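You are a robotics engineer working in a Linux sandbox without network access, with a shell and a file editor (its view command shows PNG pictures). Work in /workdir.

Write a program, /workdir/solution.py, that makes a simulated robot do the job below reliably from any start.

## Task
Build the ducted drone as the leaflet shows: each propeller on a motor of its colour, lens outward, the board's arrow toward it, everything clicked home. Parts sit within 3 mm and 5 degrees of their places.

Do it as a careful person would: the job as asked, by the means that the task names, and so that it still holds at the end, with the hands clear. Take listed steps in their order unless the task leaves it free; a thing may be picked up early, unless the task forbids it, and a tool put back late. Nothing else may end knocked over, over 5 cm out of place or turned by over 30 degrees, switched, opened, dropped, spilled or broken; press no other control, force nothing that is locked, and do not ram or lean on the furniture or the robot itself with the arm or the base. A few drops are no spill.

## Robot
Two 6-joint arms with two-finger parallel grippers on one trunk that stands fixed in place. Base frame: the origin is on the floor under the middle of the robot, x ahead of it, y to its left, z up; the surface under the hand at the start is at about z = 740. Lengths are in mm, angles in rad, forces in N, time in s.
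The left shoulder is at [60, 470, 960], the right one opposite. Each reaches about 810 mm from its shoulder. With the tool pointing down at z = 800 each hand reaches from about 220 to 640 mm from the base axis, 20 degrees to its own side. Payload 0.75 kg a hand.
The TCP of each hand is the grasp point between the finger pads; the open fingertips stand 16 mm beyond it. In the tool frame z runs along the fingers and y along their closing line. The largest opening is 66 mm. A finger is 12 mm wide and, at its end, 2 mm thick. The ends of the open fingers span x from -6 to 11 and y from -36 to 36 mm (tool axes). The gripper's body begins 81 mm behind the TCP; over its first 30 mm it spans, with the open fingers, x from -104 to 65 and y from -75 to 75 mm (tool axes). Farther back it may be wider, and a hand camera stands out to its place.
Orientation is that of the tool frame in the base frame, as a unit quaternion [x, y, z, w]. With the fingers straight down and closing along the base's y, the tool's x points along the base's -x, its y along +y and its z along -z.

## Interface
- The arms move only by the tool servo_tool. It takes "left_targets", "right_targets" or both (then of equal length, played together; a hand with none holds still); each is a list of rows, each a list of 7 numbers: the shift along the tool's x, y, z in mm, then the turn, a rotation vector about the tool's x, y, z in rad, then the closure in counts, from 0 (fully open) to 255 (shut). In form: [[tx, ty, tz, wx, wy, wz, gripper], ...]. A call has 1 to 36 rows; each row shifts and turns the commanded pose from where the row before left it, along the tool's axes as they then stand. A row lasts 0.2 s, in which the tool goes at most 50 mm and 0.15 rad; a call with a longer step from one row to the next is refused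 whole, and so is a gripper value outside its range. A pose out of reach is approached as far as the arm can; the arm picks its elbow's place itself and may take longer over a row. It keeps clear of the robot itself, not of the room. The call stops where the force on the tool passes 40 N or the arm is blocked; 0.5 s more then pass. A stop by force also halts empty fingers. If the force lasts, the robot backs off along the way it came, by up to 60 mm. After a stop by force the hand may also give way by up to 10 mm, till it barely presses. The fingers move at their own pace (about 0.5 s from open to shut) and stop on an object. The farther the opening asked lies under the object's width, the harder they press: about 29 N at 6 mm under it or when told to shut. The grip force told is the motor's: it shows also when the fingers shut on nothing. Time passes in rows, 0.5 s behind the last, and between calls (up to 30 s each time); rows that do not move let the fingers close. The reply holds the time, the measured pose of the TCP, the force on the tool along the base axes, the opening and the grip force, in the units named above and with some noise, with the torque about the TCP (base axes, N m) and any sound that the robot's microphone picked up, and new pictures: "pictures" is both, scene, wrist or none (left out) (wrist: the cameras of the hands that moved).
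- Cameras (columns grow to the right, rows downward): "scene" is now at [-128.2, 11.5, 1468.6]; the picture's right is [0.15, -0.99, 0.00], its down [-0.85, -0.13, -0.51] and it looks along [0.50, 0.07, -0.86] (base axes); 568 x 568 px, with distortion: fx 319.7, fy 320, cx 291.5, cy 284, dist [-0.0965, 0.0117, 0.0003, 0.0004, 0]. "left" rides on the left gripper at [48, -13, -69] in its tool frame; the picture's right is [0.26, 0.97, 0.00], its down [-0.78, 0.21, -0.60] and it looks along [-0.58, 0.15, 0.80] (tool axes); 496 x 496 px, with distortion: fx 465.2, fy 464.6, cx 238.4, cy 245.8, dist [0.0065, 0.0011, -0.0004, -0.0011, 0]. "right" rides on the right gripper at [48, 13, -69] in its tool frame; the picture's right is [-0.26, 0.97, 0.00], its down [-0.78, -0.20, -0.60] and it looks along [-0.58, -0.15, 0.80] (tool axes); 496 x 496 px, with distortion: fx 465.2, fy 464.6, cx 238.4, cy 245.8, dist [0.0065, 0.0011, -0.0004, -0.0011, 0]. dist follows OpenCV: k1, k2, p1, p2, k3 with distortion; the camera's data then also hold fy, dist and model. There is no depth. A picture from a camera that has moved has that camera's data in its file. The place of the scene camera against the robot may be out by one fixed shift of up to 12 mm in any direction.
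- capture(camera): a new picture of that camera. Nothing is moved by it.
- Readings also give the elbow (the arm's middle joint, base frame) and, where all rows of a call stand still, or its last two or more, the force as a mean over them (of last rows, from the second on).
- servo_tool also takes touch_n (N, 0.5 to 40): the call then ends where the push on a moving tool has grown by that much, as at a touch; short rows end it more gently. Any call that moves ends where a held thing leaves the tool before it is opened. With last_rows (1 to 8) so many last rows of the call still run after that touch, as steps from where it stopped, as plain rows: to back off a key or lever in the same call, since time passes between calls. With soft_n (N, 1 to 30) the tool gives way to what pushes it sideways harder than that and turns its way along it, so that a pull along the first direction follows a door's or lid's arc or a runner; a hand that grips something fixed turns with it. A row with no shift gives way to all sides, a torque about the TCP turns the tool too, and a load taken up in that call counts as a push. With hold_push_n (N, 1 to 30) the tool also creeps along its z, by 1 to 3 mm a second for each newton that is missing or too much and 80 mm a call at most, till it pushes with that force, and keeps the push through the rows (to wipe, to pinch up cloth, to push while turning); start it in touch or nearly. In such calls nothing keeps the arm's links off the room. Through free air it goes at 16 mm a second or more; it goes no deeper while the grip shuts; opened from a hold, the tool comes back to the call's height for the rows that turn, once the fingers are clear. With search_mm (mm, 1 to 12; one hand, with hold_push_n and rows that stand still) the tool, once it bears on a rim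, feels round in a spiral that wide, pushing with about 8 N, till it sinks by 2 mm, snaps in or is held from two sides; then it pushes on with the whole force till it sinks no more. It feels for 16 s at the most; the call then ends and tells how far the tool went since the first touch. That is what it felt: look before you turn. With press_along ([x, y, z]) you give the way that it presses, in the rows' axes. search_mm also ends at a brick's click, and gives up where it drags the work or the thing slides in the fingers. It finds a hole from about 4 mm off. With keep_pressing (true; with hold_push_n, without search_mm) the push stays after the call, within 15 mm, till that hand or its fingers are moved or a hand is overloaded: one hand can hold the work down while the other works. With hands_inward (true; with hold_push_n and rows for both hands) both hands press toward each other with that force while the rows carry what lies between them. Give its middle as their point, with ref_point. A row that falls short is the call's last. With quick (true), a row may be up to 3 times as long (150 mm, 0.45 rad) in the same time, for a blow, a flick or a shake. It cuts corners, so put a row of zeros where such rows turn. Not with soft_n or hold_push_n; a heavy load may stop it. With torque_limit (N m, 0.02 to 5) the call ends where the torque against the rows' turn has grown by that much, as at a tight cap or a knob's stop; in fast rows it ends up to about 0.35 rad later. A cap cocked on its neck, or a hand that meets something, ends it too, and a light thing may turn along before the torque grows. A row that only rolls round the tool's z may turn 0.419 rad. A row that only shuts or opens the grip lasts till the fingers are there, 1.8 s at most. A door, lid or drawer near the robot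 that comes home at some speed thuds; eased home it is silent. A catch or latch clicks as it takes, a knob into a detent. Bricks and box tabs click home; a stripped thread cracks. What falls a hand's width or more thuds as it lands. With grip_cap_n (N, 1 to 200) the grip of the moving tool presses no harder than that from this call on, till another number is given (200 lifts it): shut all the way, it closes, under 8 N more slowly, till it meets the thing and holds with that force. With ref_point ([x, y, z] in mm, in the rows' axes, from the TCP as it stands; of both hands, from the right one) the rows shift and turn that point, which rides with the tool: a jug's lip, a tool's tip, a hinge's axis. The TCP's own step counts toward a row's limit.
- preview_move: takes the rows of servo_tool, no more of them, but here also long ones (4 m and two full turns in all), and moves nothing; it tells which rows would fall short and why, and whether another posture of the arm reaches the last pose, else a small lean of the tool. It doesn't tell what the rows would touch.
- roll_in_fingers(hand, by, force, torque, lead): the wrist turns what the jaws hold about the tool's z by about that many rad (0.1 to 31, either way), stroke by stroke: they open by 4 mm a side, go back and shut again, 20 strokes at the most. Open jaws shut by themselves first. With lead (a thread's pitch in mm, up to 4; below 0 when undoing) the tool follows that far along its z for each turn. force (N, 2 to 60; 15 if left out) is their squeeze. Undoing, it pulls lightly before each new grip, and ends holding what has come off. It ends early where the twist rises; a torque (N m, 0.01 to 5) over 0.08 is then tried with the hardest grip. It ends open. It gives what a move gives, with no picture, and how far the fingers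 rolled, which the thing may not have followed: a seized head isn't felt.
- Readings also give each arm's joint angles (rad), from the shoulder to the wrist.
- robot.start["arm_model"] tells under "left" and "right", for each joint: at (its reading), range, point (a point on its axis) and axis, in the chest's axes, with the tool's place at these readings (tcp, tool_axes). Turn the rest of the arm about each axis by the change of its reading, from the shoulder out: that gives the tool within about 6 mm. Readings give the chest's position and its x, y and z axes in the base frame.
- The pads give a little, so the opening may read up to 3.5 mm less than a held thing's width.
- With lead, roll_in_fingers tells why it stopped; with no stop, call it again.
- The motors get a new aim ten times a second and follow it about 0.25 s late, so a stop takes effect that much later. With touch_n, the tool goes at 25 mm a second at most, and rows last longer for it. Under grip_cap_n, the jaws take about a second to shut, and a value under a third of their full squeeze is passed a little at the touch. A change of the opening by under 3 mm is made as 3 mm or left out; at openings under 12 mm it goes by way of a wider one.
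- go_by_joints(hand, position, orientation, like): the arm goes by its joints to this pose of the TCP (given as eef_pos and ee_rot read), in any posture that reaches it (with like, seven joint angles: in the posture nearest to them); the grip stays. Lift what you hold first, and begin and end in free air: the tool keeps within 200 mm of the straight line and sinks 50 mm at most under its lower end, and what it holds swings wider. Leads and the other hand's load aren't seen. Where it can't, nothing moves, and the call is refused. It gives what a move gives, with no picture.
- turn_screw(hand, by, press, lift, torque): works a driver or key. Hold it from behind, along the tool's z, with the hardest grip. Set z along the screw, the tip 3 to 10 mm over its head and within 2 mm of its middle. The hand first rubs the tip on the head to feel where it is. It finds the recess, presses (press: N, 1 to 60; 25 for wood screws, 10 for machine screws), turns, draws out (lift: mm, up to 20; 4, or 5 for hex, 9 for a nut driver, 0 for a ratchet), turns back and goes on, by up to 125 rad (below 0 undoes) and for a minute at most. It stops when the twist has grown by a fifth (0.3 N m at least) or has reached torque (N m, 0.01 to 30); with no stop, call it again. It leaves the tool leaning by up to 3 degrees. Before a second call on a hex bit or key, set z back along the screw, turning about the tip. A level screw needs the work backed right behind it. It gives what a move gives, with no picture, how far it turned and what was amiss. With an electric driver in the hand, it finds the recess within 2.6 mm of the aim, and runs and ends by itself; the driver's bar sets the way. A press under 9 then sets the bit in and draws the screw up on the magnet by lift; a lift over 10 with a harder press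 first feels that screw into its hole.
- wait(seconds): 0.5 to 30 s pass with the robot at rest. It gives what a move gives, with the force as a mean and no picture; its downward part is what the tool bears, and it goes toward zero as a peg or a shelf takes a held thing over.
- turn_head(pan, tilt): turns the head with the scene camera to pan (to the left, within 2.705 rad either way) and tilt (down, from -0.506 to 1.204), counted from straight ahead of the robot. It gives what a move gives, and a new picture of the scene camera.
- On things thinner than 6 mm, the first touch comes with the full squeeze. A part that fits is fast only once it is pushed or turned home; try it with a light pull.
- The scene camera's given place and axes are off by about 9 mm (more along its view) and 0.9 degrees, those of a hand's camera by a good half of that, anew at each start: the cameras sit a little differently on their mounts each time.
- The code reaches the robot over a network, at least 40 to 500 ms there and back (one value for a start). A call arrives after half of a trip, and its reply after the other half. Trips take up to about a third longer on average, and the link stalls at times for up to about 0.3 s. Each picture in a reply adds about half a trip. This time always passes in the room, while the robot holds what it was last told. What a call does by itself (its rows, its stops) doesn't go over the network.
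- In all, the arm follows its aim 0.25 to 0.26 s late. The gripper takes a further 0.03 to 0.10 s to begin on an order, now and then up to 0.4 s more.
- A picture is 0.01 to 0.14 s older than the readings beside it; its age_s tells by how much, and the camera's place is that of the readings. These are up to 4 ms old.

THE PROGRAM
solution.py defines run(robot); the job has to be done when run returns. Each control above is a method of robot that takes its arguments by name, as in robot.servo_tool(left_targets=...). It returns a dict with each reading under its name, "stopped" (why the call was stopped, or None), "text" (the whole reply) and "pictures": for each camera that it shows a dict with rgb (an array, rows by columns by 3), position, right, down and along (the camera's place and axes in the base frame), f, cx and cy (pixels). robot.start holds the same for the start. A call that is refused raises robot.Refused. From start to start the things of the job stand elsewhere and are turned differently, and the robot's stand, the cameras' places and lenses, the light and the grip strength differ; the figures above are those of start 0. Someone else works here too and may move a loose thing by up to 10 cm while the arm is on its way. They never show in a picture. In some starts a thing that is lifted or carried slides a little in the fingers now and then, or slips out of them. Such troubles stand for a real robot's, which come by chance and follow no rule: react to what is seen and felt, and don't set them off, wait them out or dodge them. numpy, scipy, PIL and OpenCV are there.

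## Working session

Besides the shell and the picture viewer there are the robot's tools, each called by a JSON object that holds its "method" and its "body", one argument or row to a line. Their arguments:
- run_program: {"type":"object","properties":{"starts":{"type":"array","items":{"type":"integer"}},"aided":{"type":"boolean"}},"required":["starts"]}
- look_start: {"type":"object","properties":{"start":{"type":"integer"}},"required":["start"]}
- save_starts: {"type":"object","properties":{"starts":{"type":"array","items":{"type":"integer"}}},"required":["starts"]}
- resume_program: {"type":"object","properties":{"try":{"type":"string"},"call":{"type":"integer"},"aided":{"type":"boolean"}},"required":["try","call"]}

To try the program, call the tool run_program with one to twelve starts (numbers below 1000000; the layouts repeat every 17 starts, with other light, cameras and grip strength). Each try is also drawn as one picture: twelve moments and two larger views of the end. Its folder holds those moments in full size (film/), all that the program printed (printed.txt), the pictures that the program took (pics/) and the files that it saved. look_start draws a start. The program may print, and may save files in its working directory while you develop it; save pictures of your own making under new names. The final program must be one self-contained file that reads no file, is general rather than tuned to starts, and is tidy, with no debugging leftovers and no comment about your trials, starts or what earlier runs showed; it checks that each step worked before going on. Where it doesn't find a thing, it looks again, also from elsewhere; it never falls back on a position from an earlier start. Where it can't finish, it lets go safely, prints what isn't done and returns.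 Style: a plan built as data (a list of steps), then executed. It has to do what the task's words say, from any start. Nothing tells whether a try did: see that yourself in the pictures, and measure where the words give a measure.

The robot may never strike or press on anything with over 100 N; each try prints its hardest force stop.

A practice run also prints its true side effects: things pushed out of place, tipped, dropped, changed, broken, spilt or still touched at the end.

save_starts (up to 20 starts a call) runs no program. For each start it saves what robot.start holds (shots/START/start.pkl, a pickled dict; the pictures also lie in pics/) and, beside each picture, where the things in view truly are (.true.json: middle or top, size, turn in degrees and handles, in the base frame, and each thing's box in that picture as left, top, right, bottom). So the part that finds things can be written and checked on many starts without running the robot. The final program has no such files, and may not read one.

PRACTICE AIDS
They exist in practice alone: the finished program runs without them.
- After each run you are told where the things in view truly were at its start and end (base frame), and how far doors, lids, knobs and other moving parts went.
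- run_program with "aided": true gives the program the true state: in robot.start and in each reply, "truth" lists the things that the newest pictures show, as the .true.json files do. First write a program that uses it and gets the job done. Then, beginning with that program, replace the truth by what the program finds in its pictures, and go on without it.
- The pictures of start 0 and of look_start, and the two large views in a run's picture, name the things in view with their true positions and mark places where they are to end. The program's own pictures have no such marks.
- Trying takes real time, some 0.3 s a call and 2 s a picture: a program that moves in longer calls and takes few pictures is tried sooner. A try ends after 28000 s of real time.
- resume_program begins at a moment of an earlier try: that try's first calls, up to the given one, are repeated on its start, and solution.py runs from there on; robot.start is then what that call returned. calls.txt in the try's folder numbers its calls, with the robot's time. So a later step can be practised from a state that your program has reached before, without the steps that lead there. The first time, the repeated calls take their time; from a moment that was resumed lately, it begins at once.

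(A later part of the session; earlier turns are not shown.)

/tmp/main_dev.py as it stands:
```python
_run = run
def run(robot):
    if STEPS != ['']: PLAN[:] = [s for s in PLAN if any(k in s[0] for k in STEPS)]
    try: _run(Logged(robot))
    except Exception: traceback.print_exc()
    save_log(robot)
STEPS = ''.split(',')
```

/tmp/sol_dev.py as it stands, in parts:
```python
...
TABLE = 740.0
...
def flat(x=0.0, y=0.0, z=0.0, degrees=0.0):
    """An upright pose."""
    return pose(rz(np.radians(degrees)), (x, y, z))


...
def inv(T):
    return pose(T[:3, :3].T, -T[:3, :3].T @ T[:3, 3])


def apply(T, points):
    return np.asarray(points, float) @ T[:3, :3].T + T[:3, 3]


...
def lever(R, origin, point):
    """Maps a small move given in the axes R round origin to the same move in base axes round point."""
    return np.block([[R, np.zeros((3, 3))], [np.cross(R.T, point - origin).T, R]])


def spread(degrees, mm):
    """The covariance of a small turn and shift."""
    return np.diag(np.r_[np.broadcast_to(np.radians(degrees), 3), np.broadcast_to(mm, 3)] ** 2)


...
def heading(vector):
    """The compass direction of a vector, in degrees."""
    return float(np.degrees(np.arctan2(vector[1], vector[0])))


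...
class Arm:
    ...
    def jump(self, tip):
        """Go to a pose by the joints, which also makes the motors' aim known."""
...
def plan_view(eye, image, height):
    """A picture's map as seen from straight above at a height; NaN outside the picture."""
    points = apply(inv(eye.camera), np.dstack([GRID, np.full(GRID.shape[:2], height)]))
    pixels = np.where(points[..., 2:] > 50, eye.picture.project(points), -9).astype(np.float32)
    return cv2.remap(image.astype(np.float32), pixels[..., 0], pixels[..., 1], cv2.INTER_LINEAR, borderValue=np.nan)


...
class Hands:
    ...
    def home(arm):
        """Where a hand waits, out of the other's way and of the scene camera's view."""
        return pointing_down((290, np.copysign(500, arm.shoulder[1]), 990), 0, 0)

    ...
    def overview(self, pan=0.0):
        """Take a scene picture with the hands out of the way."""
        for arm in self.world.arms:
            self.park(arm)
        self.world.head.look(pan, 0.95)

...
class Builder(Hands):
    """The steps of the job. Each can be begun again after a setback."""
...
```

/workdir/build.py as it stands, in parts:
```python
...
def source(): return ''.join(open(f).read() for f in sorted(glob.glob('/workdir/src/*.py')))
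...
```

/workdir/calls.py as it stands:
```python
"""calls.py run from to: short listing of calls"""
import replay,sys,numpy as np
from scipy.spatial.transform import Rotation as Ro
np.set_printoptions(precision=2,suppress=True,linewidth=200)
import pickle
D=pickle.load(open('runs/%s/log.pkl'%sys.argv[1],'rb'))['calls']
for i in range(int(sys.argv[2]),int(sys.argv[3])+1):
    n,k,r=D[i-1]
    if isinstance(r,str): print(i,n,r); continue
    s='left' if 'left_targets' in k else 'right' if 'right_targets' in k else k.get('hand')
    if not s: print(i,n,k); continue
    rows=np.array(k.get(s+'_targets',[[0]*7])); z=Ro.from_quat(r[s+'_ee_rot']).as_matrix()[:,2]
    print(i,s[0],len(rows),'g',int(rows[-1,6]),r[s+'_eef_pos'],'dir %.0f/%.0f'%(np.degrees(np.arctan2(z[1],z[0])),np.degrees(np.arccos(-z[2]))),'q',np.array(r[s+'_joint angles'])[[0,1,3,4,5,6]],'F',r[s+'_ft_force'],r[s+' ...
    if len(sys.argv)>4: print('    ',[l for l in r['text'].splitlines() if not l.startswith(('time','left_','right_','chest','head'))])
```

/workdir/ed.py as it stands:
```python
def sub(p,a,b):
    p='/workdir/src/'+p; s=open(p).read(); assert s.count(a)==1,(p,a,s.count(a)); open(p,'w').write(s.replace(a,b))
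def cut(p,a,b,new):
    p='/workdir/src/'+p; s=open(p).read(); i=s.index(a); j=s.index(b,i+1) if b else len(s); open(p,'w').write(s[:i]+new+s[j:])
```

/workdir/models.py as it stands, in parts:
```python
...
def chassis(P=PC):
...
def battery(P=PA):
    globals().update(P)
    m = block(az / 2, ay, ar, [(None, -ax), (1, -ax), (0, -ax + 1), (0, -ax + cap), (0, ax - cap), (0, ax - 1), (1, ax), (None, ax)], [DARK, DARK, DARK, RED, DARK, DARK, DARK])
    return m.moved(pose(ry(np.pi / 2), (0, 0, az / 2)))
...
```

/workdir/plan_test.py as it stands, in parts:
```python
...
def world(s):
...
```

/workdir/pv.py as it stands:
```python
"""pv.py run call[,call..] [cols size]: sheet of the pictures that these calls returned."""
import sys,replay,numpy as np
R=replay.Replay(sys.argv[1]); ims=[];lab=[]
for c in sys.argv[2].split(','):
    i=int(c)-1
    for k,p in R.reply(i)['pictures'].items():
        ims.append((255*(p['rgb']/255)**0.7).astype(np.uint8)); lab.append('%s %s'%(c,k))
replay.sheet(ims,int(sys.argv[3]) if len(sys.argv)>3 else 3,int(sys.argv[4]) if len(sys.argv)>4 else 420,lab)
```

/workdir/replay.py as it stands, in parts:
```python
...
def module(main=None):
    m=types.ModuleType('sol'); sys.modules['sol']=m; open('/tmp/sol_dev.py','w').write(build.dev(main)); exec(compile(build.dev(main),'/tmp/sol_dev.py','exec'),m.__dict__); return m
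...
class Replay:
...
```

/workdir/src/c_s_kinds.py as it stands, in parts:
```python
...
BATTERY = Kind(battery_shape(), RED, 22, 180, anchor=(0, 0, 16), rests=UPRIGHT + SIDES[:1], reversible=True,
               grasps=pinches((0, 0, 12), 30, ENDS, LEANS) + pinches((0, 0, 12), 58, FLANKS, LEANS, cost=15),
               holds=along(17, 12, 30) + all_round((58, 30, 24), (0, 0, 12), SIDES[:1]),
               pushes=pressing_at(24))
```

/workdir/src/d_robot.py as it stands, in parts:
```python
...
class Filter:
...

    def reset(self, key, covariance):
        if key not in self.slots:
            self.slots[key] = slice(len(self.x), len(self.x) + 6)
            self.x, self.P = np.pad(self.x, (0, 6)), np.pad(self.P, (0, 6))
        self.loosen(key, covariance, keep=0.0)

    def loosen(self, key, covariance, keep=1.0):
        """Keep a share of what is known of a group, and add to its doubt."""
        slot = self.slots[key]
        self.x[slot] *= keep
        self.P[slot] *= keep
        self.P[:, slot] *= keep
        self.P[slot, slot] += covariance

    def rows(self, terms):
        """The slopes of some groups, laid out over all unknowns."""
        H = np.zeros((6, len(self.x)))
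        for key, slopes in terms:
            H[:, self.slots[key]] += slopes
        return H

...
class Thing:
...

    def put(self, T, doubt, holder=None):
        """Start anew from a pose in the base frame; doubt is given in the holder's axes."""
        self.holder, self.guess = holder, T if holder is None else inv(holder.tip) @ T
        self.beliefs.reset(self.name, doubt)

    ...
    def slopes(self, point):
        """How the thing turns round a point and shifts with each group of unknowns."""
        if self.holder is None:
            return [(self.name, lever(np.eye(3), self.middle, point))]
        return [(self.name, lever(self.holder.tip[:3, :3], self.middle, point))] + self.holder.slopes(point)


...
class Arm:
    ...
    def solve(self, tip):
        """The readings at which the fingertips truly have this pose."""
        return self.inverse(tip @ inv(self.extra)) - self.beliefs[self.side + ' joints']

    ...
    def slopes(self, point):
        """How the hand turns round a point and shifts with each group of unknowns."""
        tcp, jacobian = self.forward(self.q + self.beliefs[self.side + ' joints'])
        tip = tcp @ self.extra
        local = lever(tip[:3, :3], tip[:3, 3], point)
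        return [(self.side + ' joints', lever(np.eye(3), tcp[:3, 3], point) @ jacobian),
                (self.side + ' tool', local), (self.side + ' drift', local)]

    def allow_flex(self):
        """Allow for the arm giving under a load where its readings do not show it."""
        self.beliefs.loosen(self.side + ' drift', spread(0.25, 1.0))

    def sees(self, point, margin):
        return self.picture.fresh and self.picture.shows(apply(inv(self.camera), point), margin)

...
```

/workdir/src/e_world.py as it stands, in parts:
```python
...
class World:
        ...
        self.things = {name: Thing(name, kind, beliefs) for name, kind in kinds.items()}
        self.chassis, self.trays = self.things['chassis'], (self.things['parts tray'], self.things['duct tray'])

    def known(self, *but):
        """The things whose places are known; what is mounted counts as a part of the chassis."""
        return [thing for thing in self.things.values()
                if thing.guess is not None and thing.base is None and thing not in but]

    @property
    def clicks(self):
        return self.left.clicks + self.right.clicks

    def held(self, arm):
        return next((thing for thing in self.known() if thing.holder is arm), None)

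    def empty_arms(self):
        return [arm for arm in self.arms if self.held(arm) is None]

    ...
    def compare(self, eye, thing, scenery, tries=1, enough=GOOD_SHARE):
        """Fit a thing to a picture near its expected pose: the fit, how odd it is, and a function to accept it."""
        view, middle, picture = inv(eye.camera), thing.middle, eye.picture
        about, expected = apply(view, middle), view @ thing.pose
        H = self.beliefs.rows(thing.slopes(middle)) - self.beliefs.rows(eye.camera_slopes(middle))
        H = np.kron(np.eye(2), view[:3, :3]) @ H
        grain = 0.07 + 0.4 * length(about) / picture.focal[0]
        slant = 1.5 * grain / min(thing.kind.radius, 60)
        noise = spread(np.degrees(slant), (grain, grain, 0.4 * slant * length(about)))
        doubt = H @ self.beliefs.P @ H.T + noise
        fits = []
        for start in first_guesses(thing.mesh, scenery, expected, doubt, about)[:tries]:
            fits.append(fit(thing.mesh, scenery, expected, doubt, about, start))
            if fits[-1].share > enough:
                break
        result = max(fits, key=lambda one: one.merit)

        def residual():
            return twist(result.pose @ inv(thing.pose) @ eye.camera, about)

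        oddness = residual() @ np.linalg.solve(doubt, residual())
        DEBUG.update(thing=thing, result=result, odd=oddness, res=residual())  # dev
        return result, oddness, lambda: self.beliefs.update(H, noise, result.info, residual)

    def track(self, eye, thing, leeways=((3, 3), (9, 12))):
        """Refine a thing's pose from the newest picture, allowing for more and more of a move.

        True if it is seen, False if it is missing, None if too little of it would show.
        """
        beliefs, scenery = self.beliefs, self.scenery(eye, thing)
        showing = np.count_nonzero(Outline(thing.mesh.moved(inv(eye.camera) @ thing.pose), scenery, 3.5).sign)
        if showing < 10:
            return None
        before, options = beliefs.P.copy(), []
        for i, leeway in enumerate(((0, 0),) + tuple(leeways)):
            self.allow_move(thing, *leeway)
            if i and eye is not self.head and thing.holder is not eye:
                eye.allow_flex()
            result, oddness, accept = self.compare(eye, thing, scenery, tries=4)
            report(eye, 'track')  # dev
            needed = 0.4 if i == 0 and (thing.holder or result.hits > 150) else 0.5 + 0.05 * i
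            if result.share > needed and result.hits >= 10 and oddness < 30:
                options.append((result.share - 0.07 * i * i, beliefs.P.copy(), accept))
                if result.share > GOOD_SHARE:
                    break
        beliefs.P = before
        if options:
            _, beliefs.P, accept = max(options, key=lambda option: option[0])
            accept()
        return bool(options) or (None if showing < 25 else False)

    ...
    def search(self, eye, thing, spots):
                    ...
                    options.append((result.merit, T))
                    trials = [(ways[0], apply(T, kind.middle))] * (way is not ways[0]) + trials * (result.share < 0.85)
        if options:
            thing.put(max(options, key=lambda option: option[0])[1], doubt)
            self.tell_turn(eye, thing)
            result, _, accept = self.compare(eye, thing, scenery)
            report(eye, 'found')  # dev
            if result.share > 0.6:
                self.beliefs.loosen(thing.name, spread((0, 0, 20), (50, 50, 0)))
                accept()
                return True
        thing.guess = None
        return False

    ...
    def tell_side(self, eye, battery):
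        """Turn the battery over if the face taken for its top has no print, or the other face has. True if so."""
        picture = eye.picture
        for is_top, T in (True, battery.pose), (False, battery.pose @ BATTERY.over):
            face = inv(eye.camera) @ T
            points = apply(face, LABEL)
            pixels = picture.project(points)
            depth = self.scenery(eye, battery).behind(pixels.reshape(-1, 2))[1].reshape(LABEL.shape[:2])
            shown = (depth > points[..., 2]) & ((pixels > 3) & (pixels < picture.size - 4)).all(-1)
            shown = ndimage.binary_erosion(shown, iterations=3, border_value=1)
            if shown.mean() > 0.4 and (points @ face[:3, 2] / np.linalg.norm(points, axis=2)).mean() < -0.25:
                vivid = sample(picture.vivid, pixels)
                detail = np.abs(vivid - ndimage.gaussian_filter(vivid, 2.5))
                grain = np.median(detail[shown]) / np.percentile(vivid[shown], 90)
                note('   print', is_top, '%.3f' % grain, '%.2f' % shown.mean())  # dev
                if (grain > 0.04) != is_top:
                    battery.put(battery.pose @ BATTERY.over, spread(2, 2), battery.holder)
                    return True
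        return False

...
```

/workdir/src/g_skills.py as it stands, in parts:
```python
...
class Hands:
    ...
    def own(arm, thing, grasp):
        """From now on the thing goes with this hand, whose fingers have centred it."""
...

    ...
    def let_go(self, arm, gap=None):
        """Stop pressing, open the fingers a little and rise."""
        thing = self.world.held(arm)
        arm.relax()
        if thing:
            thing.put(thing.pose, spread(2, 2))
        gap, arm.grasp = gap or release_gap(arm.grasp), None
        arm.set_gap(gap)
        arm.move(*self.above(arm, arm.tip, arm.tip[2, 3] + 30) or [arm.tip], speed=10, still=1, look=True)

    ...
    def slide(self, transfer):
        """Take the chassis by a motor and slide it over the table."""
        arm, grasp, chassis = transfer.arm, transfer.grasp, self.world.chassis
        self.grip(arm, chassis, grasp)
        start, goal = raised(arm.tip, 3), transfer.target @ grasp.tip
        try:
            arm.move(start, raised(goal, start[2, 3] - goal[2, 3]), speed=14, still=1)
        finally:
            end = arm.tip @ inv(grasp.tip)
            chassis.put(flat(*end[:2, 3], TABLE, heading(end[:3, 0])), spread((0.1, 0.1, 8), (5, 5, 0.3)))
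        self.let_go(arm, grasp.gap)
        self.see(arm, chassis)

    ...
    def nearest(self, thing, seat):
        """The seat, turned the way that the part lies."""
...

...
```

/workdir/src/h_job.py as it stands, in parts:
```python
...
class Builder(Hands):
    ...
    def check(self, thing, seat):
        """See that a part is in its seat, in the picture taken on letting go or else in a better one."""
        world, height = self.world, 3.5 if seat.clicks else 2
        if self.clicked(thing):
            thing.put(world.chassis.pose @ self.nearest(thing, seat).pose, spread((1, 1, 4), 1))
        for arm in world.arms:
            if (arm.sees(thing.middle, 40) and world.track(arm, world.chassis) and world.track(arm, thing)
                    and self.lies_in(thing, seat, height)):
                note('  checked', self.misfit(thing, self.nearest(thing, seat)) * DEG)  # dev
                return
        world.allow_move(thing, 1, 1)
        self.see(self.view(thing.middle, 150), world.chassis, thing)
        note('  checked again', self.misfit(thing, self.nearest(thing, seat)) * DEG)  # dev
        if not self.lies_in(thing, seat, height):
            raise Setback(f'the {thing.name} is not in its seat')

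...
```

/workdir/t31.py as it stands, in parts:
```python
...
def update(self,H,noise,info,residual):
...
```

```bash
cd /workdir && awk '$1<=19' runs/027_start98/notes.txt | grep -v "trim\|option\|turn\|print\|fingers" | cut -c1-160 | sed 's/  */ /g'
```

```text
 0 STEP look over the table time 0
 3 found head duct tray share 1.00 hits 93 odd 0.1 blur 9/3 [ 0.44 0.22 -0.19 0.79 0.08 -2.08] (440.9 349.1 741.6) yaw 3.6 tilt 0.5
 3 found head chassis share 0.94 hits 29 odd 0.1 blur 7/3 [ 0.5 -0.4 -0.63 0.28 0.75 -1.37] (536.8 58.9 740.7) yaw -72.9 tilt 0.5
 3 found head parts tray share 0.98 hits 90 odd 0.3 blur 7/3 [ 0.34 0.45 -0.26 -1.29 0.33 -5.99] (454.3 -201.5 744.7) yaw -179.5 tilt 0.6
 3 found head duct 1 share 0.94 hits 34 odd 0.1 blur 7/1 [ 0.72 -0.06 -0.13 0.23 0. -0.48] (494.6 413.2 745.4) yaw 0.3 tilt 0.7
 3 found head duct 2 share 0.94 hits 34 odd 0.0 blur 6/1 [ 0.25 -0.05 -0.01 0.32 0.14 -1.1 ] (502.2 294.6 745.8) yaw 0.1 tilt 0.3
 3 found head duct 3 share 0.98 hits 44 odd 0.1 blur 7/1 [ 1. -0.27 0.06 -0.05 -0.01 0.1 ] (376.5 405.9 744.9) yaw 0.2 tilt 1.0
 3 found head duct 4 share 1.00 hits 43 odd 0.1 blur 6/1 [ 0.92 -0.11 -0.16 0.37 0.03 -1.18] (383.5 287.6 745.9) yaw 0.4 tilt 0.9
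 4 found right battery share 1.00 hits 122 odd 1.8 blur 60/9 [ 1.25 1.19 2.53 -0.24 -0.49 2.7 ] (714.1 -216.9 738.2) yaw 105.1 tilt 3.1
 5 track right battery share 0.99 hits 104 odd 0.7 blur 5/1 [ 0.43 0.15 0.15 -0.12 0.35 1.13] (720.0 -218.8 739.7) yaw 107.7 tilt 0.8
 6 track right parts tray share 0.82 hits 137 odd 3.0 blur 41/11 [ -0.05 1.12 -0.06 -4.65 -16.94 -6.39] (442.0 -213.6 738.8) yaw -179.0 tilt 1.0
 6 track right chassis share 0.93 hits 150 odd 6.4 blur 14/3 [-0.01 1.55 0.14 -2.68 10.28 1.65] (534.6 48.2 743.1) yaw -72.9 tilt 1.5
 6 found right flight board share 1.00 hits 68 odd 0.6 blur 27/3 [-0.13 -0.01 0.03 0.08 -0. -4.02] (458.9 -149.3 751.5) yaw -179.1 tilt 0.1
 7 track right parts tray share 0.91 hits 134 odd 13.4 blur 5/1 [-0.73 -0.69 0.45 -2. 4.09 0.88] (450.1 -215.7 741.1) yaw -179.8 tilt 0.9
 7 track right flight board share 1.00 hits 56 odd 13.6 blur 4/1 [ 0.14 0.07 -0.22 0.9 -3.76 -3.32] (455.4 -156.4 752.6) yaw -178.5 tilt 0.1
 7 found right nose camera share 1.00 hits 80 odd 2.3 blur 26/3 [0.08 0.72 0.28 0.04 0.03 2.45] (477.4 -219.4 742.8) yaw 160.8 tilt 0.8
 7 found right canopy share 0.99 hits 187 odd 1.4 blur 23/5 [0.51 0.47 0.17 0.34 0.58 1.77] (538.9 -163.8 743.6) yaw 0.2 tilt 0.7
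 8 track right chassis share 1.00 hits 23 odd 0.6 blur 7/1 [-0.04 0.06 0.08 1.44 -0.39 1.29] (536.7 47.6 738.6) yaw -73.3 tilt 0.1
 8 found right antenna share 0.96 hits 100 odd 0.5 blur 23/5 [ 2.14 -1.58 -0.77 -0.2 -0.17 2.82] (295.3 -138.0 744.6) yaw 84.6 tilt 89.8
 9 track right parts tray share 0.66 hits 106 odd 0.7 blur 6/1 [-0.02 0.09 0.05 0.67 0.56 0.83] (449.3 -215.8 739.6) yaw -180.0 tilt 0.1
 9 track right parts tray share 0.91 hits 103 odd 3.6 blur 92/49 [ 0.07 -0.01 -0.02 24.55 -35.89 -17.69] (401.9 -215.7 739.7) yaw -180.0 tilt 0.1
 9 track right chassis share 0.91 hits 31 odd 0.4 blur 6/1 [-0.03 0.14 0.24 -0.45 1.03 -0.82] (537.8 46.0 741.2) yaw -73.6 tilt 0.2
 9 track right flight board share 0.98 hits 59 odd 0.3 blur 4/1 [-0.41 0.09 -0.01 0.22 0.37 -0.74] (458.9 -150.8 752.8) yaw -179.8 tilt 0.4
 9 track right nose camera share 1.00 hits 19 odd 0.4 blur 0/0 [-0.08 0.16 0.12 -0.19 0.24 -0.9 ] (476.1 -220.8 745.5) yaw 160.8 tilt 0.5
 9 track right canopy share 1.00 hits 71 odd 0.2 blur 0/0 [ 0.15 0.19 0.05 -0.18 0.08 0.1 ] (538.4 -164.7 744.5) yaw 0.2 tilt 0.7
 9 track right antenna share 1.00 hits 37 odd 0.4 blur 7/1 [ 1.64 0.92 0.06 -0.5 -0.24 -0.88] (294.9 -138.7 745.9) yaw 84.8 tilt 90.1
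 9 found right pink propeller 1 share 0.90 hits 112 odd 0.4 blur 23/5 [-0.72 0.24 0.39 -0.03 -0.08 -2.77] (390.2 -160.8 753.1) yaw 91.2 tilt 0.8
 10 track right parts tray share 0.48 hits 104 odd 16.0 blur 7/3 [-0.04 0.43 0.49 6. 0.94 1.05] (400.6 -209.8 739.3) yaw 179.7 tilt 0.6
 10 track right parts tray share 0.88 hits 177 odd 5.2 blur 99/63 [ 0.26 0. 0.33 -8.18 48.25 24.56] (455.2 -210.0 739.3) yaw 179.6 tilt 0.3
 10 track right flight board share 0.00 hits 0 odd 0.2 blur 7/1 [-0.13 0.13 -0.03 0.62 0.52 -0.5 ] (459.0 -150.0 752.6) yaw -179.9 tilt 0.3
 10 track right nose camera share 1.00 hits 27 odd 0.7 blur 6/1 [ 0.15 0.13 -0.02 -0.74 1.04 -1.17] (476.8 -221.1 746.2) yaw 160.8 tilt 0.5
 10 track right pink propeller 1 share 0.89 hits 80 odd 0.3 blur 4/1 [-0.64 -0.03 -0.1 0.03 -0.2 -0.61] (389.7 -161.3 753.5) yaw 91.4 tilt 1.3
 10 found right pink propeller 2 share 0.91 hits 116 odd 0.3 blur 22/5 [-0.28 -0.11 0.41 -0.04 -0.07 -2.95] (341.6 -264.9 753.2) yaw 90.9 tilt 0.3
 10 found right green propeller 1 share 0.90 hits 103 odd 0.2 blur 20/5 [-0.56 0.08 -0.69 0.03 -0.43 -1.92] (390.4 -264.6 752.1) yaw 88.3 tilt 0.6
 11 track right parts tray share 0.88 hits 200 odd 11.9 blur 5/3 [-0.16 -0.56 -0.27 -4.17 -2.67 0.94] (454.8 -214.6 738.4) yaw 179.7 tilt 0.6
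 11 track right flight board share 1.00 hits 54 odd 16.5 blur 4/1 [-0.34 -0.03 -0.4 3.04 2.22 -0.23] (456.5 -142.8 753.0) yaw -178.9 tilt 0.5
 11 track right antenna share 1.00 hits 88 odd 1.3 blur 3/1 [ 0.21 1.13 0.09 0.42 0.22 -1.49] (285.3 -132.3 747.1) yaw 86.7 tilt 89.2
 11 track right pink propeller 1 share 0.90 hits 104 odd 0.5 blur 0/0 [-0.25 0.03 -0.25 0.2 0.18 -0.4 ] (382.1 -151.5 753.5) yaw 93.7 tilt 1.7
 11 track right pink propeller 2 share 0.94 hits 47 odd 2.1 blur 0/0 [-0.27 -0.22 0.47 0.51 0.39 1.49] (336.3 -257.2 753.5) yaw 92.5 tilt 0.5
 11 found right green propeller 2 share 0.85 hits 111 odd 1.1 blur 22/5 [-0.31 0.92 0.57 0.07 -0.08 -4.96] (331.2 -152.0 755.0) yaw 91.5 tilt 1.1
 11 STEP slide the chassis within easy reach time 48
 11 workplace (360.0 30.0 740.0) yaw -101.6 tilt 0.0 left cost 17 from 659 free 14
 13 track left chassis share 0.91 hits 744 odd 7.4 blur 54/63 [ 1.39 -2.09 7. -3.25 -14.23 -11.38] (502.4 67.6 740.6) yaw -78.5 tilt 2.9
 14 track left chassis share 0.08 hits 73 odd 2.8 blur 4/1 [-0.03 0.04 -0.39 0.11 -1.1 -0.55] (514.0 66.3 739.8) yaw -70.9 tilt 0.2
 14 track left chassis share 0.09 hits 99 odd 26.2 blur 15/27 [ 0.62 -3.09 3.67 5.26 -8.06 1.24] (512.2 73.0 734.3) yaw -76.0 tilt 0.7
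 14 track left chassis share 0.20 hits 159 odd 71.6 blur 55/121 [ 1.43 2.78 1.02 -6.31 -40.84 -17.53] (473.7 80.5 729.7) yaw -70.3 tilt 3.2
 14 SETBACK the chassis is not where it was 
 18 found left chassis share 0.89 hits 703 odd 0.7 blur 25/55 [-0.23 0.31 0.22 0. 0. -0. ] (465.8 93.0 740.0) yaw -70.9 tilt 0.5
 18 workplace (360.0 30.0 740.0) yaw -100.9 tilt 0.0 left cost 17 from 570 free 14
 19 track left chassis share 0.89 hits 387 odd 10.4 blur 6/1 [-0. 0.07 0.14 -1.28 2.97 3.53] (469.7 90.8 739.0) yaw -71.0 tilt 0.2
```

```bash
cd /workdir && cat t22.py; ls shots | tr '\n' ' '; ls shots/0 shots/0/pics | head -20; for r in runs/02[5-7]_*; do echo -n "$(basename $r) "; awk '/ meeting /{m=1} m && /track left antenna/{print; exit}' $r/notes.txt | sed 's/  */ /g' | cut -c1-110; done
```

```text
import sys,glob,replay,numpy as np,time,re
S=replay.module('/tmp/main_dev.py')
runs=sorted(g.split('/')[1] for g in glob.glob('runs/02[0125]_*')+glob.glob('runs/01[46]_*'))[int(sys.argv[1])::2]
import json
def truth(n):
    k=int(n.split('start')[1])%17
    J=[t for f in glob.glob('shots/%d/pics/*.true.json'%k) for t in json.load(open(f))['things']]
    g=lambda key:[np.array(t['centre'][:2]) for t in J if key in t['name']].__add__([np.array([450,330 if key=='duct tray' else -250])])[0]
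    return g('duct tray'),g('chassis'),g('parts tray')
for n in runs:
    b=S.Builder(replay.Replay(n)); w=b.world
    try:
        for arm in w.arms: w.track(arm,arm.fingers,()); arm.jump(b.home(arm))
        b.overview()
    except replay.Done: continue
    w.measure_edge(); r=[]; p,d=w.trays
    d.last=np.median(w.spots(w.head,w.things['duct 1'],d.last),axis=0)
    for t,T in zip((d,w.chassis,p),truth(n)):
        sp=w.spots(w.head,t,t.last); rank=int(np.argmin([np.linalg.norm(s[:2]-T) for s in sp]))
        ok=b.found_by(w.head,t,t.last)
        r.append((rank,*map(int,np.round(t.middle[:2]-T)),round(S.DEBUG['result'].share,2)) if ok else None)
    print(n,r,flush=True)
0 1 10 11 12 13 14 15 16 2 3 4 5 6 7 8 9 shots/0:
pics
start.pkl

shots/0/pics:
000_left.json
000_left.png
000_left.true.json
000_right.json
000_right.png
000_right.true.json
000_scene.json
000_scene.png
000_scene.true.json
025_start68 100 track left antenna share 0.96 hits 46 odd 6.7 blur 17/1 [-0.38 -0.25 -0.33 8.39 -1.37 -0.5 ] (321.7 72.4 8
025_start69  87 track left antenna share 0.99 hits 76 odd 0.6 blur 0/0 [-0.15 -0.07 -0.16 0.09 -0.16 0.11] (329.7 69.5 870
025_start70  88 track left antenna share 0.88 hits 46 odd 3.2 blur 16/1 [-0.59 -0.22 -0.51 1.26 4.59 0.37] (330.5 73.0 868
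025_start71  99 track left antenna share 0.90 hits 33 odd 2.8 blur 21/1 [-0.05 0.07 -0.42 5.83 3.34 0. ] (329.4 73.5 863.2
025_start72 111 track left antenna share 0.70 hits 43 odd 5.9 blur 50/5 [-1.86 0.72 1.53 21.62 -0.36 0.65] (308.7 80.4 865
025_start73  80 track left antenna share 0.99 hits 70 odd 2.5 blur 57/5 [-1.4 -0.28 -0.97 -1.04 5.83 -5.93] (330.0 -69.5 8
025_start74  92 track left antenna share 0.92 hits 47 odd 4.6 blur 17/1 [-1.03 -0.23 -0.91 5.21 4.11 4.02] (325.1 76.1 860
025_start75  84 track left antenna share 0.90 hits 67 odd 1.8 blur 11/1 [ 0.59 0.67 0.99 -0.93 0.82 -2.14] (329.5 -69.7 87
025_start76  98 track left antenna share 0.70 hits 40 odd 0.3 blur 68/9 [-1.17 -0.26 0.15 -1.42 5.35 0.5 ] (331.0 -73.3 87
025_start77  90 track left antenna share 0.94 hits 55 odd 2.6 blur 14/1 [-0.32 0.27 0.32 3.41 -0.19 -2.75] (331.7 -63.8 87
026_start78  94 track left antenna share 0.96 hits 44 odd 3.1 blur 53/5 [ 2.29 -1.69 0.79 -6.32 -6.46 -18.29] (339.8 63.9 
026_start79 200 track left antenna share 0.65 hits 56 odd 1.3 blur 16/1 [ 1.17 -1.02 -1.13 -3.44 -0.4 -1.8 ] (325.1 -70.1 
026_start80  85 track left antenna share 0.84 hits 65 odd 2.9 blur 59/9 [-4. -1.19 0.15 -7.6 18.47 1.88] (321.2 -88.2 874.
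026_start81  91 track left antenna share 0.85 hits 46 odd 3.7 blur 18/1 [-0.37 0.75 -0.03 3.7 5. 3.01] (326.7 72.0 864.1) 
026_start82  89 track left antenna share 0.92 hits 79 odd 3.0 blur 60/9 [ 2.21 0.14 2.85 5.28 2.51 -4.2 ] (331.1 -63.3 869
026_start83 117 track left antenna share 0.93 hits 67 odd 1.6 blur 11/1 [-1. -0.34 -0.23 0.17 -0.64 -1.11] (331.0 -69.2 87
026_start84 100 track left antenna share 0.91 hits 54 odd 2.1 blur 13/1 [-0.38 0.22 0.31 -0.72 -2.56 -3.08] (327.2 -69.7 8
026_start85  85 track left antenna share 0.95 hits 51 odd 1.3 blur 17/1 [-0.24 -0.07 -0.29 1.16 2.77 0.13] (329.2 71.0 867
026_start86  93 track left antenna share 0.89 hits 48 odd 1.0 blur 14/1 [-1.07 -0.09 -0.37 0.54 1.02 1.62] (329.8 69.8 865
026_start87  95 track left antenna share 0.98 hits 42 odd 2.1 blur 16/1 [-0.23 -0.26 -0.24 0.5 4.07 0.21] (332.1 72.9 870.
026_start88  97 track left antenna share 0.90 hits 51 odd 3.0 blur 18/1 [-0.38 0.57 -0.22 6.51 2.82 -0.93] (328.7 73.7 865
026_start89 111 track left antenna share 0.94 hits 44 odd 2.4 blur 51/5 [-0.93 0.25 0.4 11.36 -1.41 1.75] (318.1 73.5 863.
027_start79  99 track left antenna share 0.83 hits 71 odd 3.6 blur 61/5 [-1.16 -0.3 3.21 12.35 -7.26 4.8 ] (343.7 -70.4 87
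027_start83 149 track left antenna share 0.96 hits 67 odd 3.0 blur 9/1 [-1.23 -0.01 -0.24 0.97 0.33 -3.36] (331.7 -67.4 87
027_start90  83 track left antenna share 0.99 hits 80 odd 2.1 blur 64/9 [-0.94 -0.18 -0.36 -1.54 7.53 -6.19] (331.1 -67.9 
027_start91  95 track left antenna share 0.98 hits 42 odd 7.1 blur 19/1 [-0.66 -0.51 -0.54 6.67 4.91 2.09] (327.3 75.5 864
027_start92 107 track left antenna share 0.82 hits 69 odd 4.4 blur 12/1 [ 0.3 0.18 0.44 -3.31 -2.23 -3.62] (324.2 -71.7 86
027_start93 119 track left antenna share 0.87 hits 49 odd 0.7 blur 14/1 [-0.93 -0.03 -0.09 -0.6 0.92 -0.84] (329.0 -73.3 8
027_start94  86 track left antenna share 0.86 hits 52 odd 1.9 blur 14/1 [-0.72 0.05 0.2 1.51 1.45 -1.73] (332.1 -66.0 873.
027_start95  91 track left antenna share 0.88 hits 47 odd 2.3 blur 16/1 [-0.28 0.13 0.27 -0.82 5.05 -1.29] (333.3 68.7 867
027_start96  90 track left antenna share 0.94 hits 82 odd 2.2 blur 15/1 [-1.16 0.11 0.48 -0.65 -1.6 -1.81] (329.5 -68.5 86
027_start97  89 track left antenna share 0.78 hits 73 odd 6.5 blur 61/9 [ -3.13 -3.17 1.83 -18.16 18.54 -1.6 ] (305.8 -81.
027_start98 116 track left antenna share 0.04 hits 1 odd 0.1 blur 17/1 [ 0.01 0.08 0.07 0.79 -0.59 0. ] (327.9 69.7 868.8)
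027_start99  80 track left antenna share 0.85 hits 50 odd 3.4 blur 53/5 [ 0.04 -0.34 0.95 -7.3 -1.41 -11.07] (337.5 67.9 8
```

```bash
cd /workdir && cat > e1.py <<'EOF'
from ed import *
cut('d_robot.py',"    def reset(self, key, covariance):","    def loosen(",'''    def reset(self, key, covariance, terms=()):
        """Start a group anew, with the errors of these terms and a doubt of its own."""
        if key not in self.slots:
            self.slots[key] = slice(len(self.x), len(self.x) + 6)
            self.x, self.P = np.pad(self.x, (0, 6)), np.pad(self.P, (0, 6))
        self.x[self.slots[key]] = 0
        self.recast(key, terms)
        self.loosen(key, covariance)

    def recast(self, key, terms):
        """Let the error of a group be the sum of these terms."""
        slot, H = self.slots[key], self.rows(terms)
        self.P[slot] = H @ self.P
        self.P[:, slot] = self.P @ H.T

''')
cut('d_robot.py',"    def put(self, T, doubt, holder=None):","    @property\n    def local",'''    def put(self, T, doubt, holder=None, source=None):
        """Start anew from a pose in the base frame; doubt is given in the holder's axes.

        source is the hand or thing that the pose was reckoned from, whose errors across the table it shares.
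        """
        terms = source.slopes(apply(T, self.kind.middle)) if source else []
        self.holder, self.guess = holder, T if holder is None else inv(holder.tip) @ T
        self.beliefs.reset(self.name, doubt, [(key, np.diag([0, 0, 1, 1, 1, 0]) @ slopes) for key, slopes in terms])

''')
sub('d_robot.py','''    def sees(self, point, margin):''','''    def allow_error(self, mm):
        """Allow for the joints' readings being out by more than was thought."""
        self.beliefs.loosen(self.side + ' joints', np.eye(6) * (mm / 700) ** 2)

    def sees(self, point, margin):''')
sub('e_world.py','''        oddness = residual() @ np.linalg.solve(doubt, residual())
''','''        def accept():
            before = self.beliefs[thing.name][3:].copy()
            self.beliefs.update(H, noise, result.info, residual)
            self.beliefs.recast(thing.name, [(thing.name, lever(np.eye(3), before, self.beliefs[thing.name][3:]))])

        oddness = residual() @ np.linalg.solve(doubt, residual())
''')
sub('e_world.py',"return result, oddness, lambda: self.beliefs.update(H, noise, result.info, residual)","return result, oddness, accept")
sub('e_world.py','''                eye.allow_flex()
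            result, oddness''','''                eye.allow_flex()
                if thing.holder:
                    eye.allow_error(leeway[1])
            result, oddness''')
sub('e_world.py',"spread((0, 0, 20), (50, 50, 0))","spread((0, 0, 60), (300, 300, 0))")
sub('e_world.py',"battery.put(battery.pose @ BATTERY.over, spread(2, 2), battery.holder)","battery.guess = battery.guess @ BATTERY.over")
sub('g_skills.py',"thing.put(thing.pose, spread(2, 2))","thing.put(thing.pose, spread(2, 2), source=arm)")
sub('g_skills.py',"""            chassis.put(flat(*end[:2, 3], TABLE, heading(end[:3, 0])), spread((0.1, 0.1, 8), (5, 5, 0.3)))""",
"""            doubt = spread((0.1, 0.1, 8), (5, 5, 0.3))
            chassis.put(flat(*end[:2, 3], TABLE, heading(end[:3, 0])), doubt, source=arm)""")
sub('h_job.py',"thing.put(world.chassis.pose @ self.nearest(thing, seat).pose, spread((1, 1, 4), 1))","thing.put(world.chassis.pose @ self.nearest(thing, seat).pose, spread((1, 1, 4), 1), source=world.chassis)")
EOF
python e1.py && ./mk.sh "" && awk 'length>120 && !/# dev$/ {print FILENAME": "FNR}' src/*.py; python t31.py 027_start98 117 new| cut -c1-170
```

```text
4 right battery share 1.00 odd 1.8 [-0.    0.05 -0.04 -1.3  -0.6  -2.32] +- [1.   0.58 0.87]
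5 right battery share 0.99 odd 0.7 [-0.    0.11 -0.04 -1.57 -0.96 -1.09] +- [1.   0.54 0.87]
6 right parts tray share 0.95 odd 1.4 [ 0.3   0.15 -0.21 -2.02 -0.71 -0.26] +- [0.85 0.51 0.85]
6 right chassis share 0.92 odd 4.7 [ 0.55  0.23 -0.12 -2.7  -1.24  0.73] +- [0.79 0.49 0.85]
replay diverges at call 8 servo_tool servo_tool
```

```bash
cd /workdir && awk '$1>=66 && $1<=128' runs/027_start83/notes.txt | grep -v "trim\|option\|turn\|print\|fingers" | grep "canopy\|SETB" | cut -c1-150 | sed 's/  */ /g' | head -50; python calls.py 027_start83 80 112 | cut -c1-100 | head -40
```

```text
 66 grip canopy gap 1.40 off [-0.21 -0.89 -0.18 -0.01 0.2 -0.17]
 68 track right canopy share 0.73 hits 184 odd 4.2 blur 11/5 [-3.07 -0.94 0.56 -0.37 -0.31 1.02] (645.2 -231.0 779.6) yaw 100.8 tilt 1.9
 69 track right canopy share 0.72 hits 196 odd 1.3 blur 0/0 [-0.04 0.11 -0.28 -0.1 0.01 0.3 ] (510.6 -460.0 765.3) yaw 0.3 tilt 0.3
 73 track right canopy share 0.14 hits 92 odd 2.9 blur 15/3 [ 0.08 0.01 -0.8 -1.04 -1.89 -3.71] (512.0 -456.4 740.4) yaw 0.7 tilt 0.4
 73 track right canopy share 0.14 hits 92 odd 1.3 blur 22/11 [ 0.02 -0.08 -0.82 -1.01 -1.87 -3.82] (512.0 -456.4 740.5) yaw 0.6 tilt 0.5
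 73 track right canopy share 0.14 hits 105 odd 0.2 blur 65/55 [ 0.13 0.55 -0.6 -0.87 -1.74 -4.34] (512.3 -456.0 740.9) yaw 1.0 tilt 0.2
 73 SETBACK the canopy is not where it was 
 77 found left canopy share 1.00 hits 23 odd 0.2 blur 15/3 [ 0.86 0.58 -2.56 -0.94 0.48 -0.07] (358.4 475.9 785.9) yaw -178.9 tilt 173.0
 77 taking canopy 0.35 left
 79 track left canopy share 0.00 hits 0 odd 0.4 blur 9/1 [-0.14 0.57 0.32 1.79 0.42 0.05] (358.3 477.6 785.9) yaw -178.8 tilt 173.7
 79 track left canopy share 0.00 hits 0 odd 0.2 blur 14/1 [-0.14 0.57 0.32 1.79 0.42 0.05] (358.3 477.6 785.9) yaw -178.8 tilt 173.7
 79 track left canopy share 0.00 hits 0 odd 0.1 blur 44/5 [-0.14 0.57 0.32 1.79 0.42 0.05] (358.3 477.6 785.9) yaw -178.8 tilt 173.7
 80 track left canopy share 0.00 hits 0 odd 11.0 blur 14/3 [-4.79 -4.62 5.35 5.67 0.89 1.35] (357.2 481.5 784.7) yaw 174.6 tilt 172.8
 80 track left canopy share 0.00 hits 0 odd 5.2 blur 20/3 [-2.22 -4.11 6.28 5.38 1.68 1.07] (358.4 481.4 785.4) yaw 173.8 tilt 174.1
 80 track left canopy share 0.55 hits 16 odd 1.5 blur 59/5 [ 0.38 6.76 -9.45 -2.26 -2.46 -0.92] (356.7 473.1 785.5) yaw -167.4 tilt 172.6
 80 SETBACK the canopy is not where it was 
112 SETBACK the canopy is nowhere to be seen 
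117 found left canopy share 0.95 hits 25 odd 0.0 blur 15/3 [ 0.1 -0.21 -0.33 -0.04 -0.16 -0.07] (358.7 476.3 785.3) yaw 177.7 tilt 174.0
117 taking canopy 0.50 left
118 track left canopy share 0.00 hits 0 odd 3.3 blur 6/1 [-1.31 0.52 0.2 1.58 3.52 1.12] (361.5 478.5 786.3) yaw 178.0 tilt 174.9
118 track left canopy share 0.00 hits 0 odd 1.1 blur 12/1 [-1.31 0.52 0.2 1.58 3.52 1.12] (361.5 478.5 786.3) yaw 178.0 tilt 174.9
118 track left canopy share 0.00 hits 0 odd 0.2 blur 39/5 [-1.31 0.52 0.2 1.58 3.52 1.12] (361.5 478.5 786.3) yaw 178.0 tilt 174.9
118 SETBACK the canopy is not where it was 
122 found right canopy share 1.00 hits 130 odd 0.0 blur 11/9 [ 0.2 0.05 -0.02 -0.14 -0.04 -0.49] (512.7 -460.4 741.7) yaw 1.3 tilt 1.6
122 taking canopy 0.50 right
124 track right canopy share 1.00 hits 128 odd 0.2 blur 13/3 [-0.24 -0.31 -0.21 -0.83 -0.45 0.6 ] (512.5 -461.3 740.9) yaw 1.3 tilt 1.2
125 track right canopy share 1.00 hits 259 odd 0.5 blur 4/1 [-0.08 -0.59 -0.31 0.03 -0.1 -0.59] (512.1 -461.2 741.3) yaw 1.2 tilt 0.5
126 track right canopy share 1.00 hits 287 odd 0.3 blur 5/1 [ 0.03 -0.23 -0.14 0.02 0.15 0.16] (512.4 -461.3 741.2) yaw 1.2 tilt 0.4
128 track right canopy share 1.00 hits 309 odd 0.5 blur 0/0 [ 0. -0.15 -0.05 -0.19 0.04 0.04] (512.3 -461.6 741.2) yaw 1.1 tilt 0.3
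80 l 6 g 0 [393.6, 477.3, 818.3] dir -88/7 q [-0.1   0.24  2.15  0.18  0.76 -0.15] F [2.7, -0.7, 2.8
81 r 1 g 203 [294.9, -499.0, 1004.9] dir -5/2 q [-0.13 -0.41  2.16  0.    1.35 -0.18] F [4.3, 0.8, -
82 r 3 g 203 [294.9, -499.0, 1004.9] dir -5/2 q [-0.13 -0.41  2.17  0.    1.35 -0.18] F [1.7, -0.9, 
83 l 1 g 0 [392.9, 477.2, 817.8] dir -88/7 q [-0.1   0.24  2.15  0.18  0.76 -0.15] F [0.7, -0.6, 2.6
84 l 4 g 0 [393.7, 477.6, 827.3] dir -88/7 q [-0.1   0.22  2.14  0.18  0.8  -0.13] F [1.0, -0.1, -3.
85 l 11 g 0 [296.7, 498.7, 1005.1] dir -34/2 q [-0.14 -0.39  2.15  0.02  1.37 -0.07] F [0.1, 0.7, -3
86 capture {'camera': 'scene'}
87 l 10 g 0 [284.1, 551.3, 850.0] dir -161/11 q [-0.35  0.01  2.34 -0.    0.97 -0.02] F [1.3, 0.8, 3
88 l 12 g 0 [379.6, 568.3, 841.9] dir -15/1 q [-0.31  0.17  2.15  0.02  0.81  0.01] F [0.3, 1.3, 2.5
89 l 33 g 0 [299.0, 348.1, 842.1] dir -50/1 q [ 0.46 -0.01  2.39  0.01  0.73  2.35] F [1.5, -0.5, 3.
90 l 34 g 0 [452.0, 496.8, 848.2] dir -175/11 q [-0.07  0.43  1.71  0.    1.19 -0.01] F [1.8, -0.6, 
91 l 34 g 0 [292.8, 617.4, 842.4] dir -0/1 q [-0.57  0.02  2.36  0.02  0.74  2.36] F [2.1, -0.1, 4.1
92 l 17 g 0 [282.8, 444.0, 841.3] dir 118/10 q [ 0.24 -0.04  2.45 -0.18  0.86  2.52] F [1.7, 0.0, 2.
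93 l 33 g 0 [295.1, 499.0, 1007.2] dir -31/1 q [-0.13 -0.4   2.15  0.02  1.38 -0.08] F [0.5, -1.0, -
94 turn_head {'pan': np.float64(0.5), 'tilt': 0.95}
95 l 10 g 0 [274.6, 540.0, 848.8] dir -146/11 q [-0.36 -0.01  2.39  0.06  0.96  0.19] F [0.8, 0.3, 2
96 l 20 g 0 [516.6, 426.6, 845.6] dir 168/11 q [ 0.1   0.63  1.38 -0.02  1.33 -0.09] F [1.7, -0.9, 2
97 l 12 g 0 [511.4, 343.4, 847.5] dir 170/11 q [0.27 0.66 1.31 0.02 1.37 0.05] F [3.0, -0.9, 2.8] 65
98 l 14 g 0 [433.1, 494.2, 847.3] dir -177/11 q [-0.07  0.38  1.81  0.    1.15 -0.01] F [0.5, -0.5, 
99 l 12 g 0 [379.4, 582.6, 848.3] dir -162/11 q [-0.34  0.28  1.96 -0.    1.08 -0.02] F [0.5, 0.6, 2
100 l 32 g 0 [329.2, 384.7, 842.2] dir -45/1 q [0.3  0.04 2.34 0.02 0.74 2.18] F [1.1, -1.3, 3.5] 65
101 l 28 g 0 [303.3, 450.0, 870.4] dir -175/11 q [ 0.06 -0.02  2.3   0.03  1.05  0.11] F [-3.0, 0.0,
102 l 15 g 0 [311.0, 416.8, 871.1] dir -100/12 q [ 0.05 -0.09  2.38  0.27  0.89  1.25] F [4.8, 0.4, 
103 l 15 g 0 [405.0, 456.9, 869.4] dir -175/11 q [0.03 0.26 1.91 0.02 1.16 0.07] F [-6.4, -0.4, -0.5
104 l 9 g 0 [241.4, 327.7, 870.3] dir 154/11 q [ 0.64 -0.06  2.35  0.04  1.05  0.15] F [4.6, -3.2, -
105 l 9 g 0 [401.6, 327.7, 867.2] dir 154/11 q [ 0.4   0.33  1.8  -0.01  1.2  -0.06] F [-6.7, 2.1, 0
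106 l 11 g 0 [562.7, 456.5, 865.3] dir -178/12 q [0.02 0.77 1.04 0.01 1.53 0.08] F [-12.6, 0.3, -0.8
107 l 7 g 0 [559.2, 311.5, 866.9] dir 170/11 q [0.3  0.86 0.87 0.02 1.61 0.09] F [-12.1, 3.9, -0.2] 
108 l 14 g 0 [252.9, 197.5, 867.6] dir 123/12 q [ 0.96  0.24  1.95 -0.01  1.16 -0.03] F [4.7, -5.9, 
109 l 9 g 0 [403.4, 183.7, 869.5] dir 139/11 q [ 0.7   0.55  1.42 -0.01  1.35 -0.03] F [-7.1, 4.7, -
110 l 10 g 0 [536.1, 181.9, 851.9] dir -85/1 q [0.54 0.83 0.96 0.02 1.34 0.07] F [2.9, -1.5, 2.7] 65
111 l 18 g 0 [297.4, 500.2, 1005.6] dir -37/1 q [-0.14 -0.39  2.15  0.02  1.37 -0.09] F [6.1, 0.7, 0
112 r 18 g 0 [250.9, -37.7, 866.5] dir -121/11 q [1.15 0.64 1.27 0.02 1.41 0.04] F [-3.1, -7.2, 0.7]
```

```bash
cd /workdir && python pv.py 027_start83 73,76,77,79,80,122 3 400; awk '$1>=73 && $1<=77' runs/027_start83/notes.txt | grep "canopy" | cut -c1-150 | sed 's/  */ /g' | awk '{print $1,$2,$3,$6,$8,$(NF-6),$(NF-5),$(NF-4),$(NF-2),$NF}' | awk '$4>0.6' | head -20; python calls.py 027_start83 73 78 | cut -c1-100
```

```text
73 SETBACK the not it the canopy is where was
77 option right 0.96 51 (508.7 -458.6 737.7) 4.8 10.1
77 option right 0.92 51 (510.8 -459.8 739.1) 9.3 8.1
77 option right 0.96 53 (508.9 -459.2 737.6) 5.8 8.9
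77 option right 0.73 46 (509.8 -459.5 737.0) 12.1 3.2
77 option right 0.86 52 (509.1 -459.7 737.4) -176.5 7.
77 option right 0.62 19 (544.7 -609.3 756.9) 107.3 169.
77 option right 1.00 23 (520.8 -611.1 761.0) -107.2 174.7
77 option right 0.62 36 (520.0 -447.1 756.4) 16.2 5.4
77 option right 0.94 27 (529.6 -564.1 791.7) -107.9 177.2
77 option left 0.96 31 (357.8 476.4 785.6) 178.7 174.4
77 found left 1.00 23 (358.4 475.9 785.9) -178.9 173.0
73 r 7 g 203 [546.0, -454.5, 808.5] dir -84/21 q [ 0.18  0.67  1.47 -0.43  1.06  1.89] F [-0.1, -0.8
74 r 1 g 203 [546.5, -454.3, 809.3] dir -83/21 q [ 0.18  0.67  1.47 -0.43  1.06  1.89] F [1.1, 0.8, 
75 r 5 g 203 [547.2, -453.0, 824.8] dir -83/21 q [ 0.18  0.65  1.46 -0.41  1.1   1.87] F [-0.1, -0.2
76 l 1 g 124 [297.5, 498.8, 1014.1] dir -13/2 q [-0.13 -0.41  2.13  0.01  1.38 -0.09] F [0.5, 0.8, 0
77 l 3 g 124 [297.7, 498.8, 1014.0] dir -13/2 q [-0.13 -0.41  2.13  0.01  1.38 -0.09] F [-0.3, -0.1,
78 r 27 g 203 [296.3, -499.3, 1004.6] dir -4/2 q [-0.12 -0.41  2.16  0.    1.35 -0.18] F [6.2, -0.8,awk: cmd. line:1: (FILENAME=- FNR=67) fatal: attempt to access field -1
```

View /workdir/v/m.png

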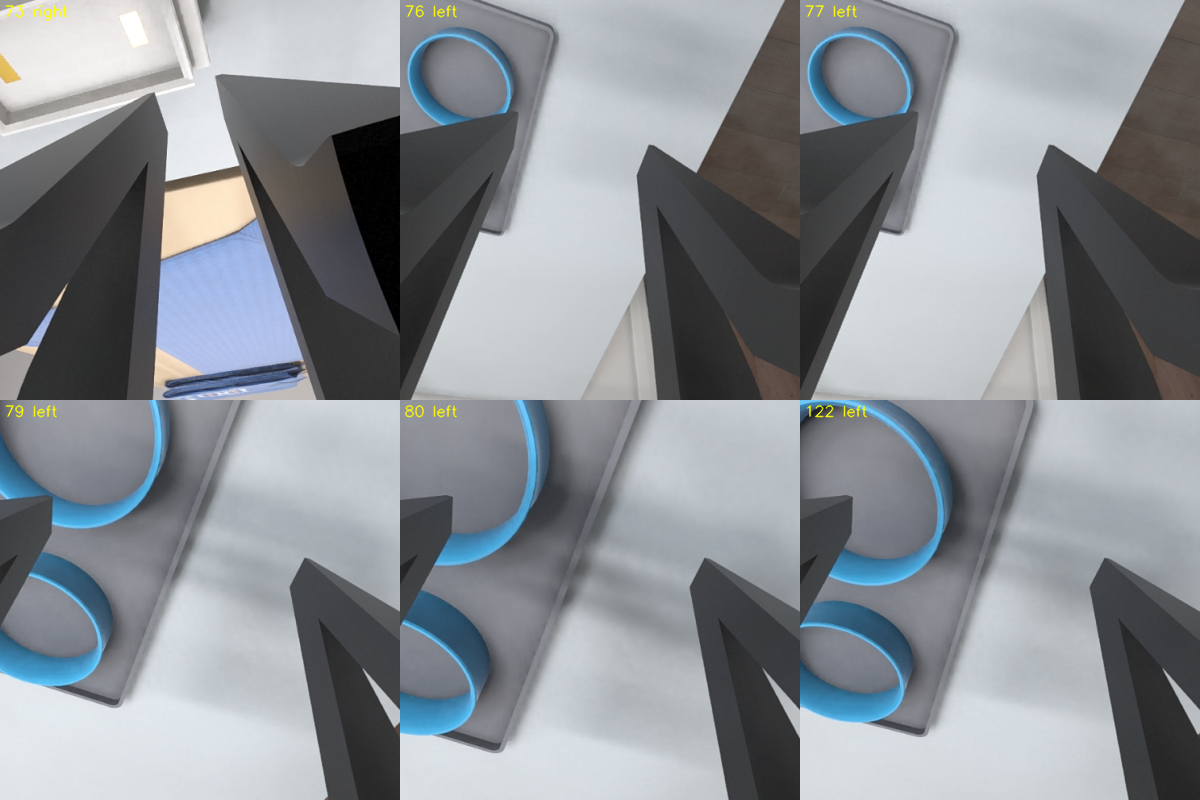

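```bash
cd /workdir && cat > t32.py <<'EOF'
import sys,glob,replay,numpy as np,cv2
S=replay.module('/tmp/main_dev.py')
seen={}; ims=[]
for g in sorted(glob.glob('runs/02[5-7]_*')):
    n=g.split('/')[1]; k=int(n.split('start')[1])%17
    if k in seen: continue
    b=S.Builder(replay.Replay(n)); w=b.world
    try:
        for arm in w.arms: arm.jump(b.home(arm))
        b.overview()
    except replay.Done: continue
    seen[k]=1
    G=np.stack(np.meshgrid(np.arange(1100,100,-5.),np.arange(900,-900,-5.),indexing='ij'),-1); S.GRID,G0=G,S.GRID
    im=np.dstack([np.nan_to_num(S.plan_view(w.head,w.head.picture.rgb[...,c],740)) for c in range(3)]).clip(0,255).astype(np.uint8); S.GRID=G0
    for y in(-500,500): cv2.line(im,((900-y)//5,0),((900-y)//5,199),(255,0,0),1)
    cv2.putText(im,str(k),(4,20),0,0.7,(255,255,0),2); ims.append((k,im))
ims=[i for k,i in sorted(ims,key=lambda t:t[0])]
while len(ims)%4: ims.append(0*ims[0])
cv2.imwrite('v/m.png',np.vstack([np.hstack(ims[i:i+4]) for i in range(0,len(ims),4)])[:,:,::-1])
EOF
python t32.py
```

```text
(no output)
```

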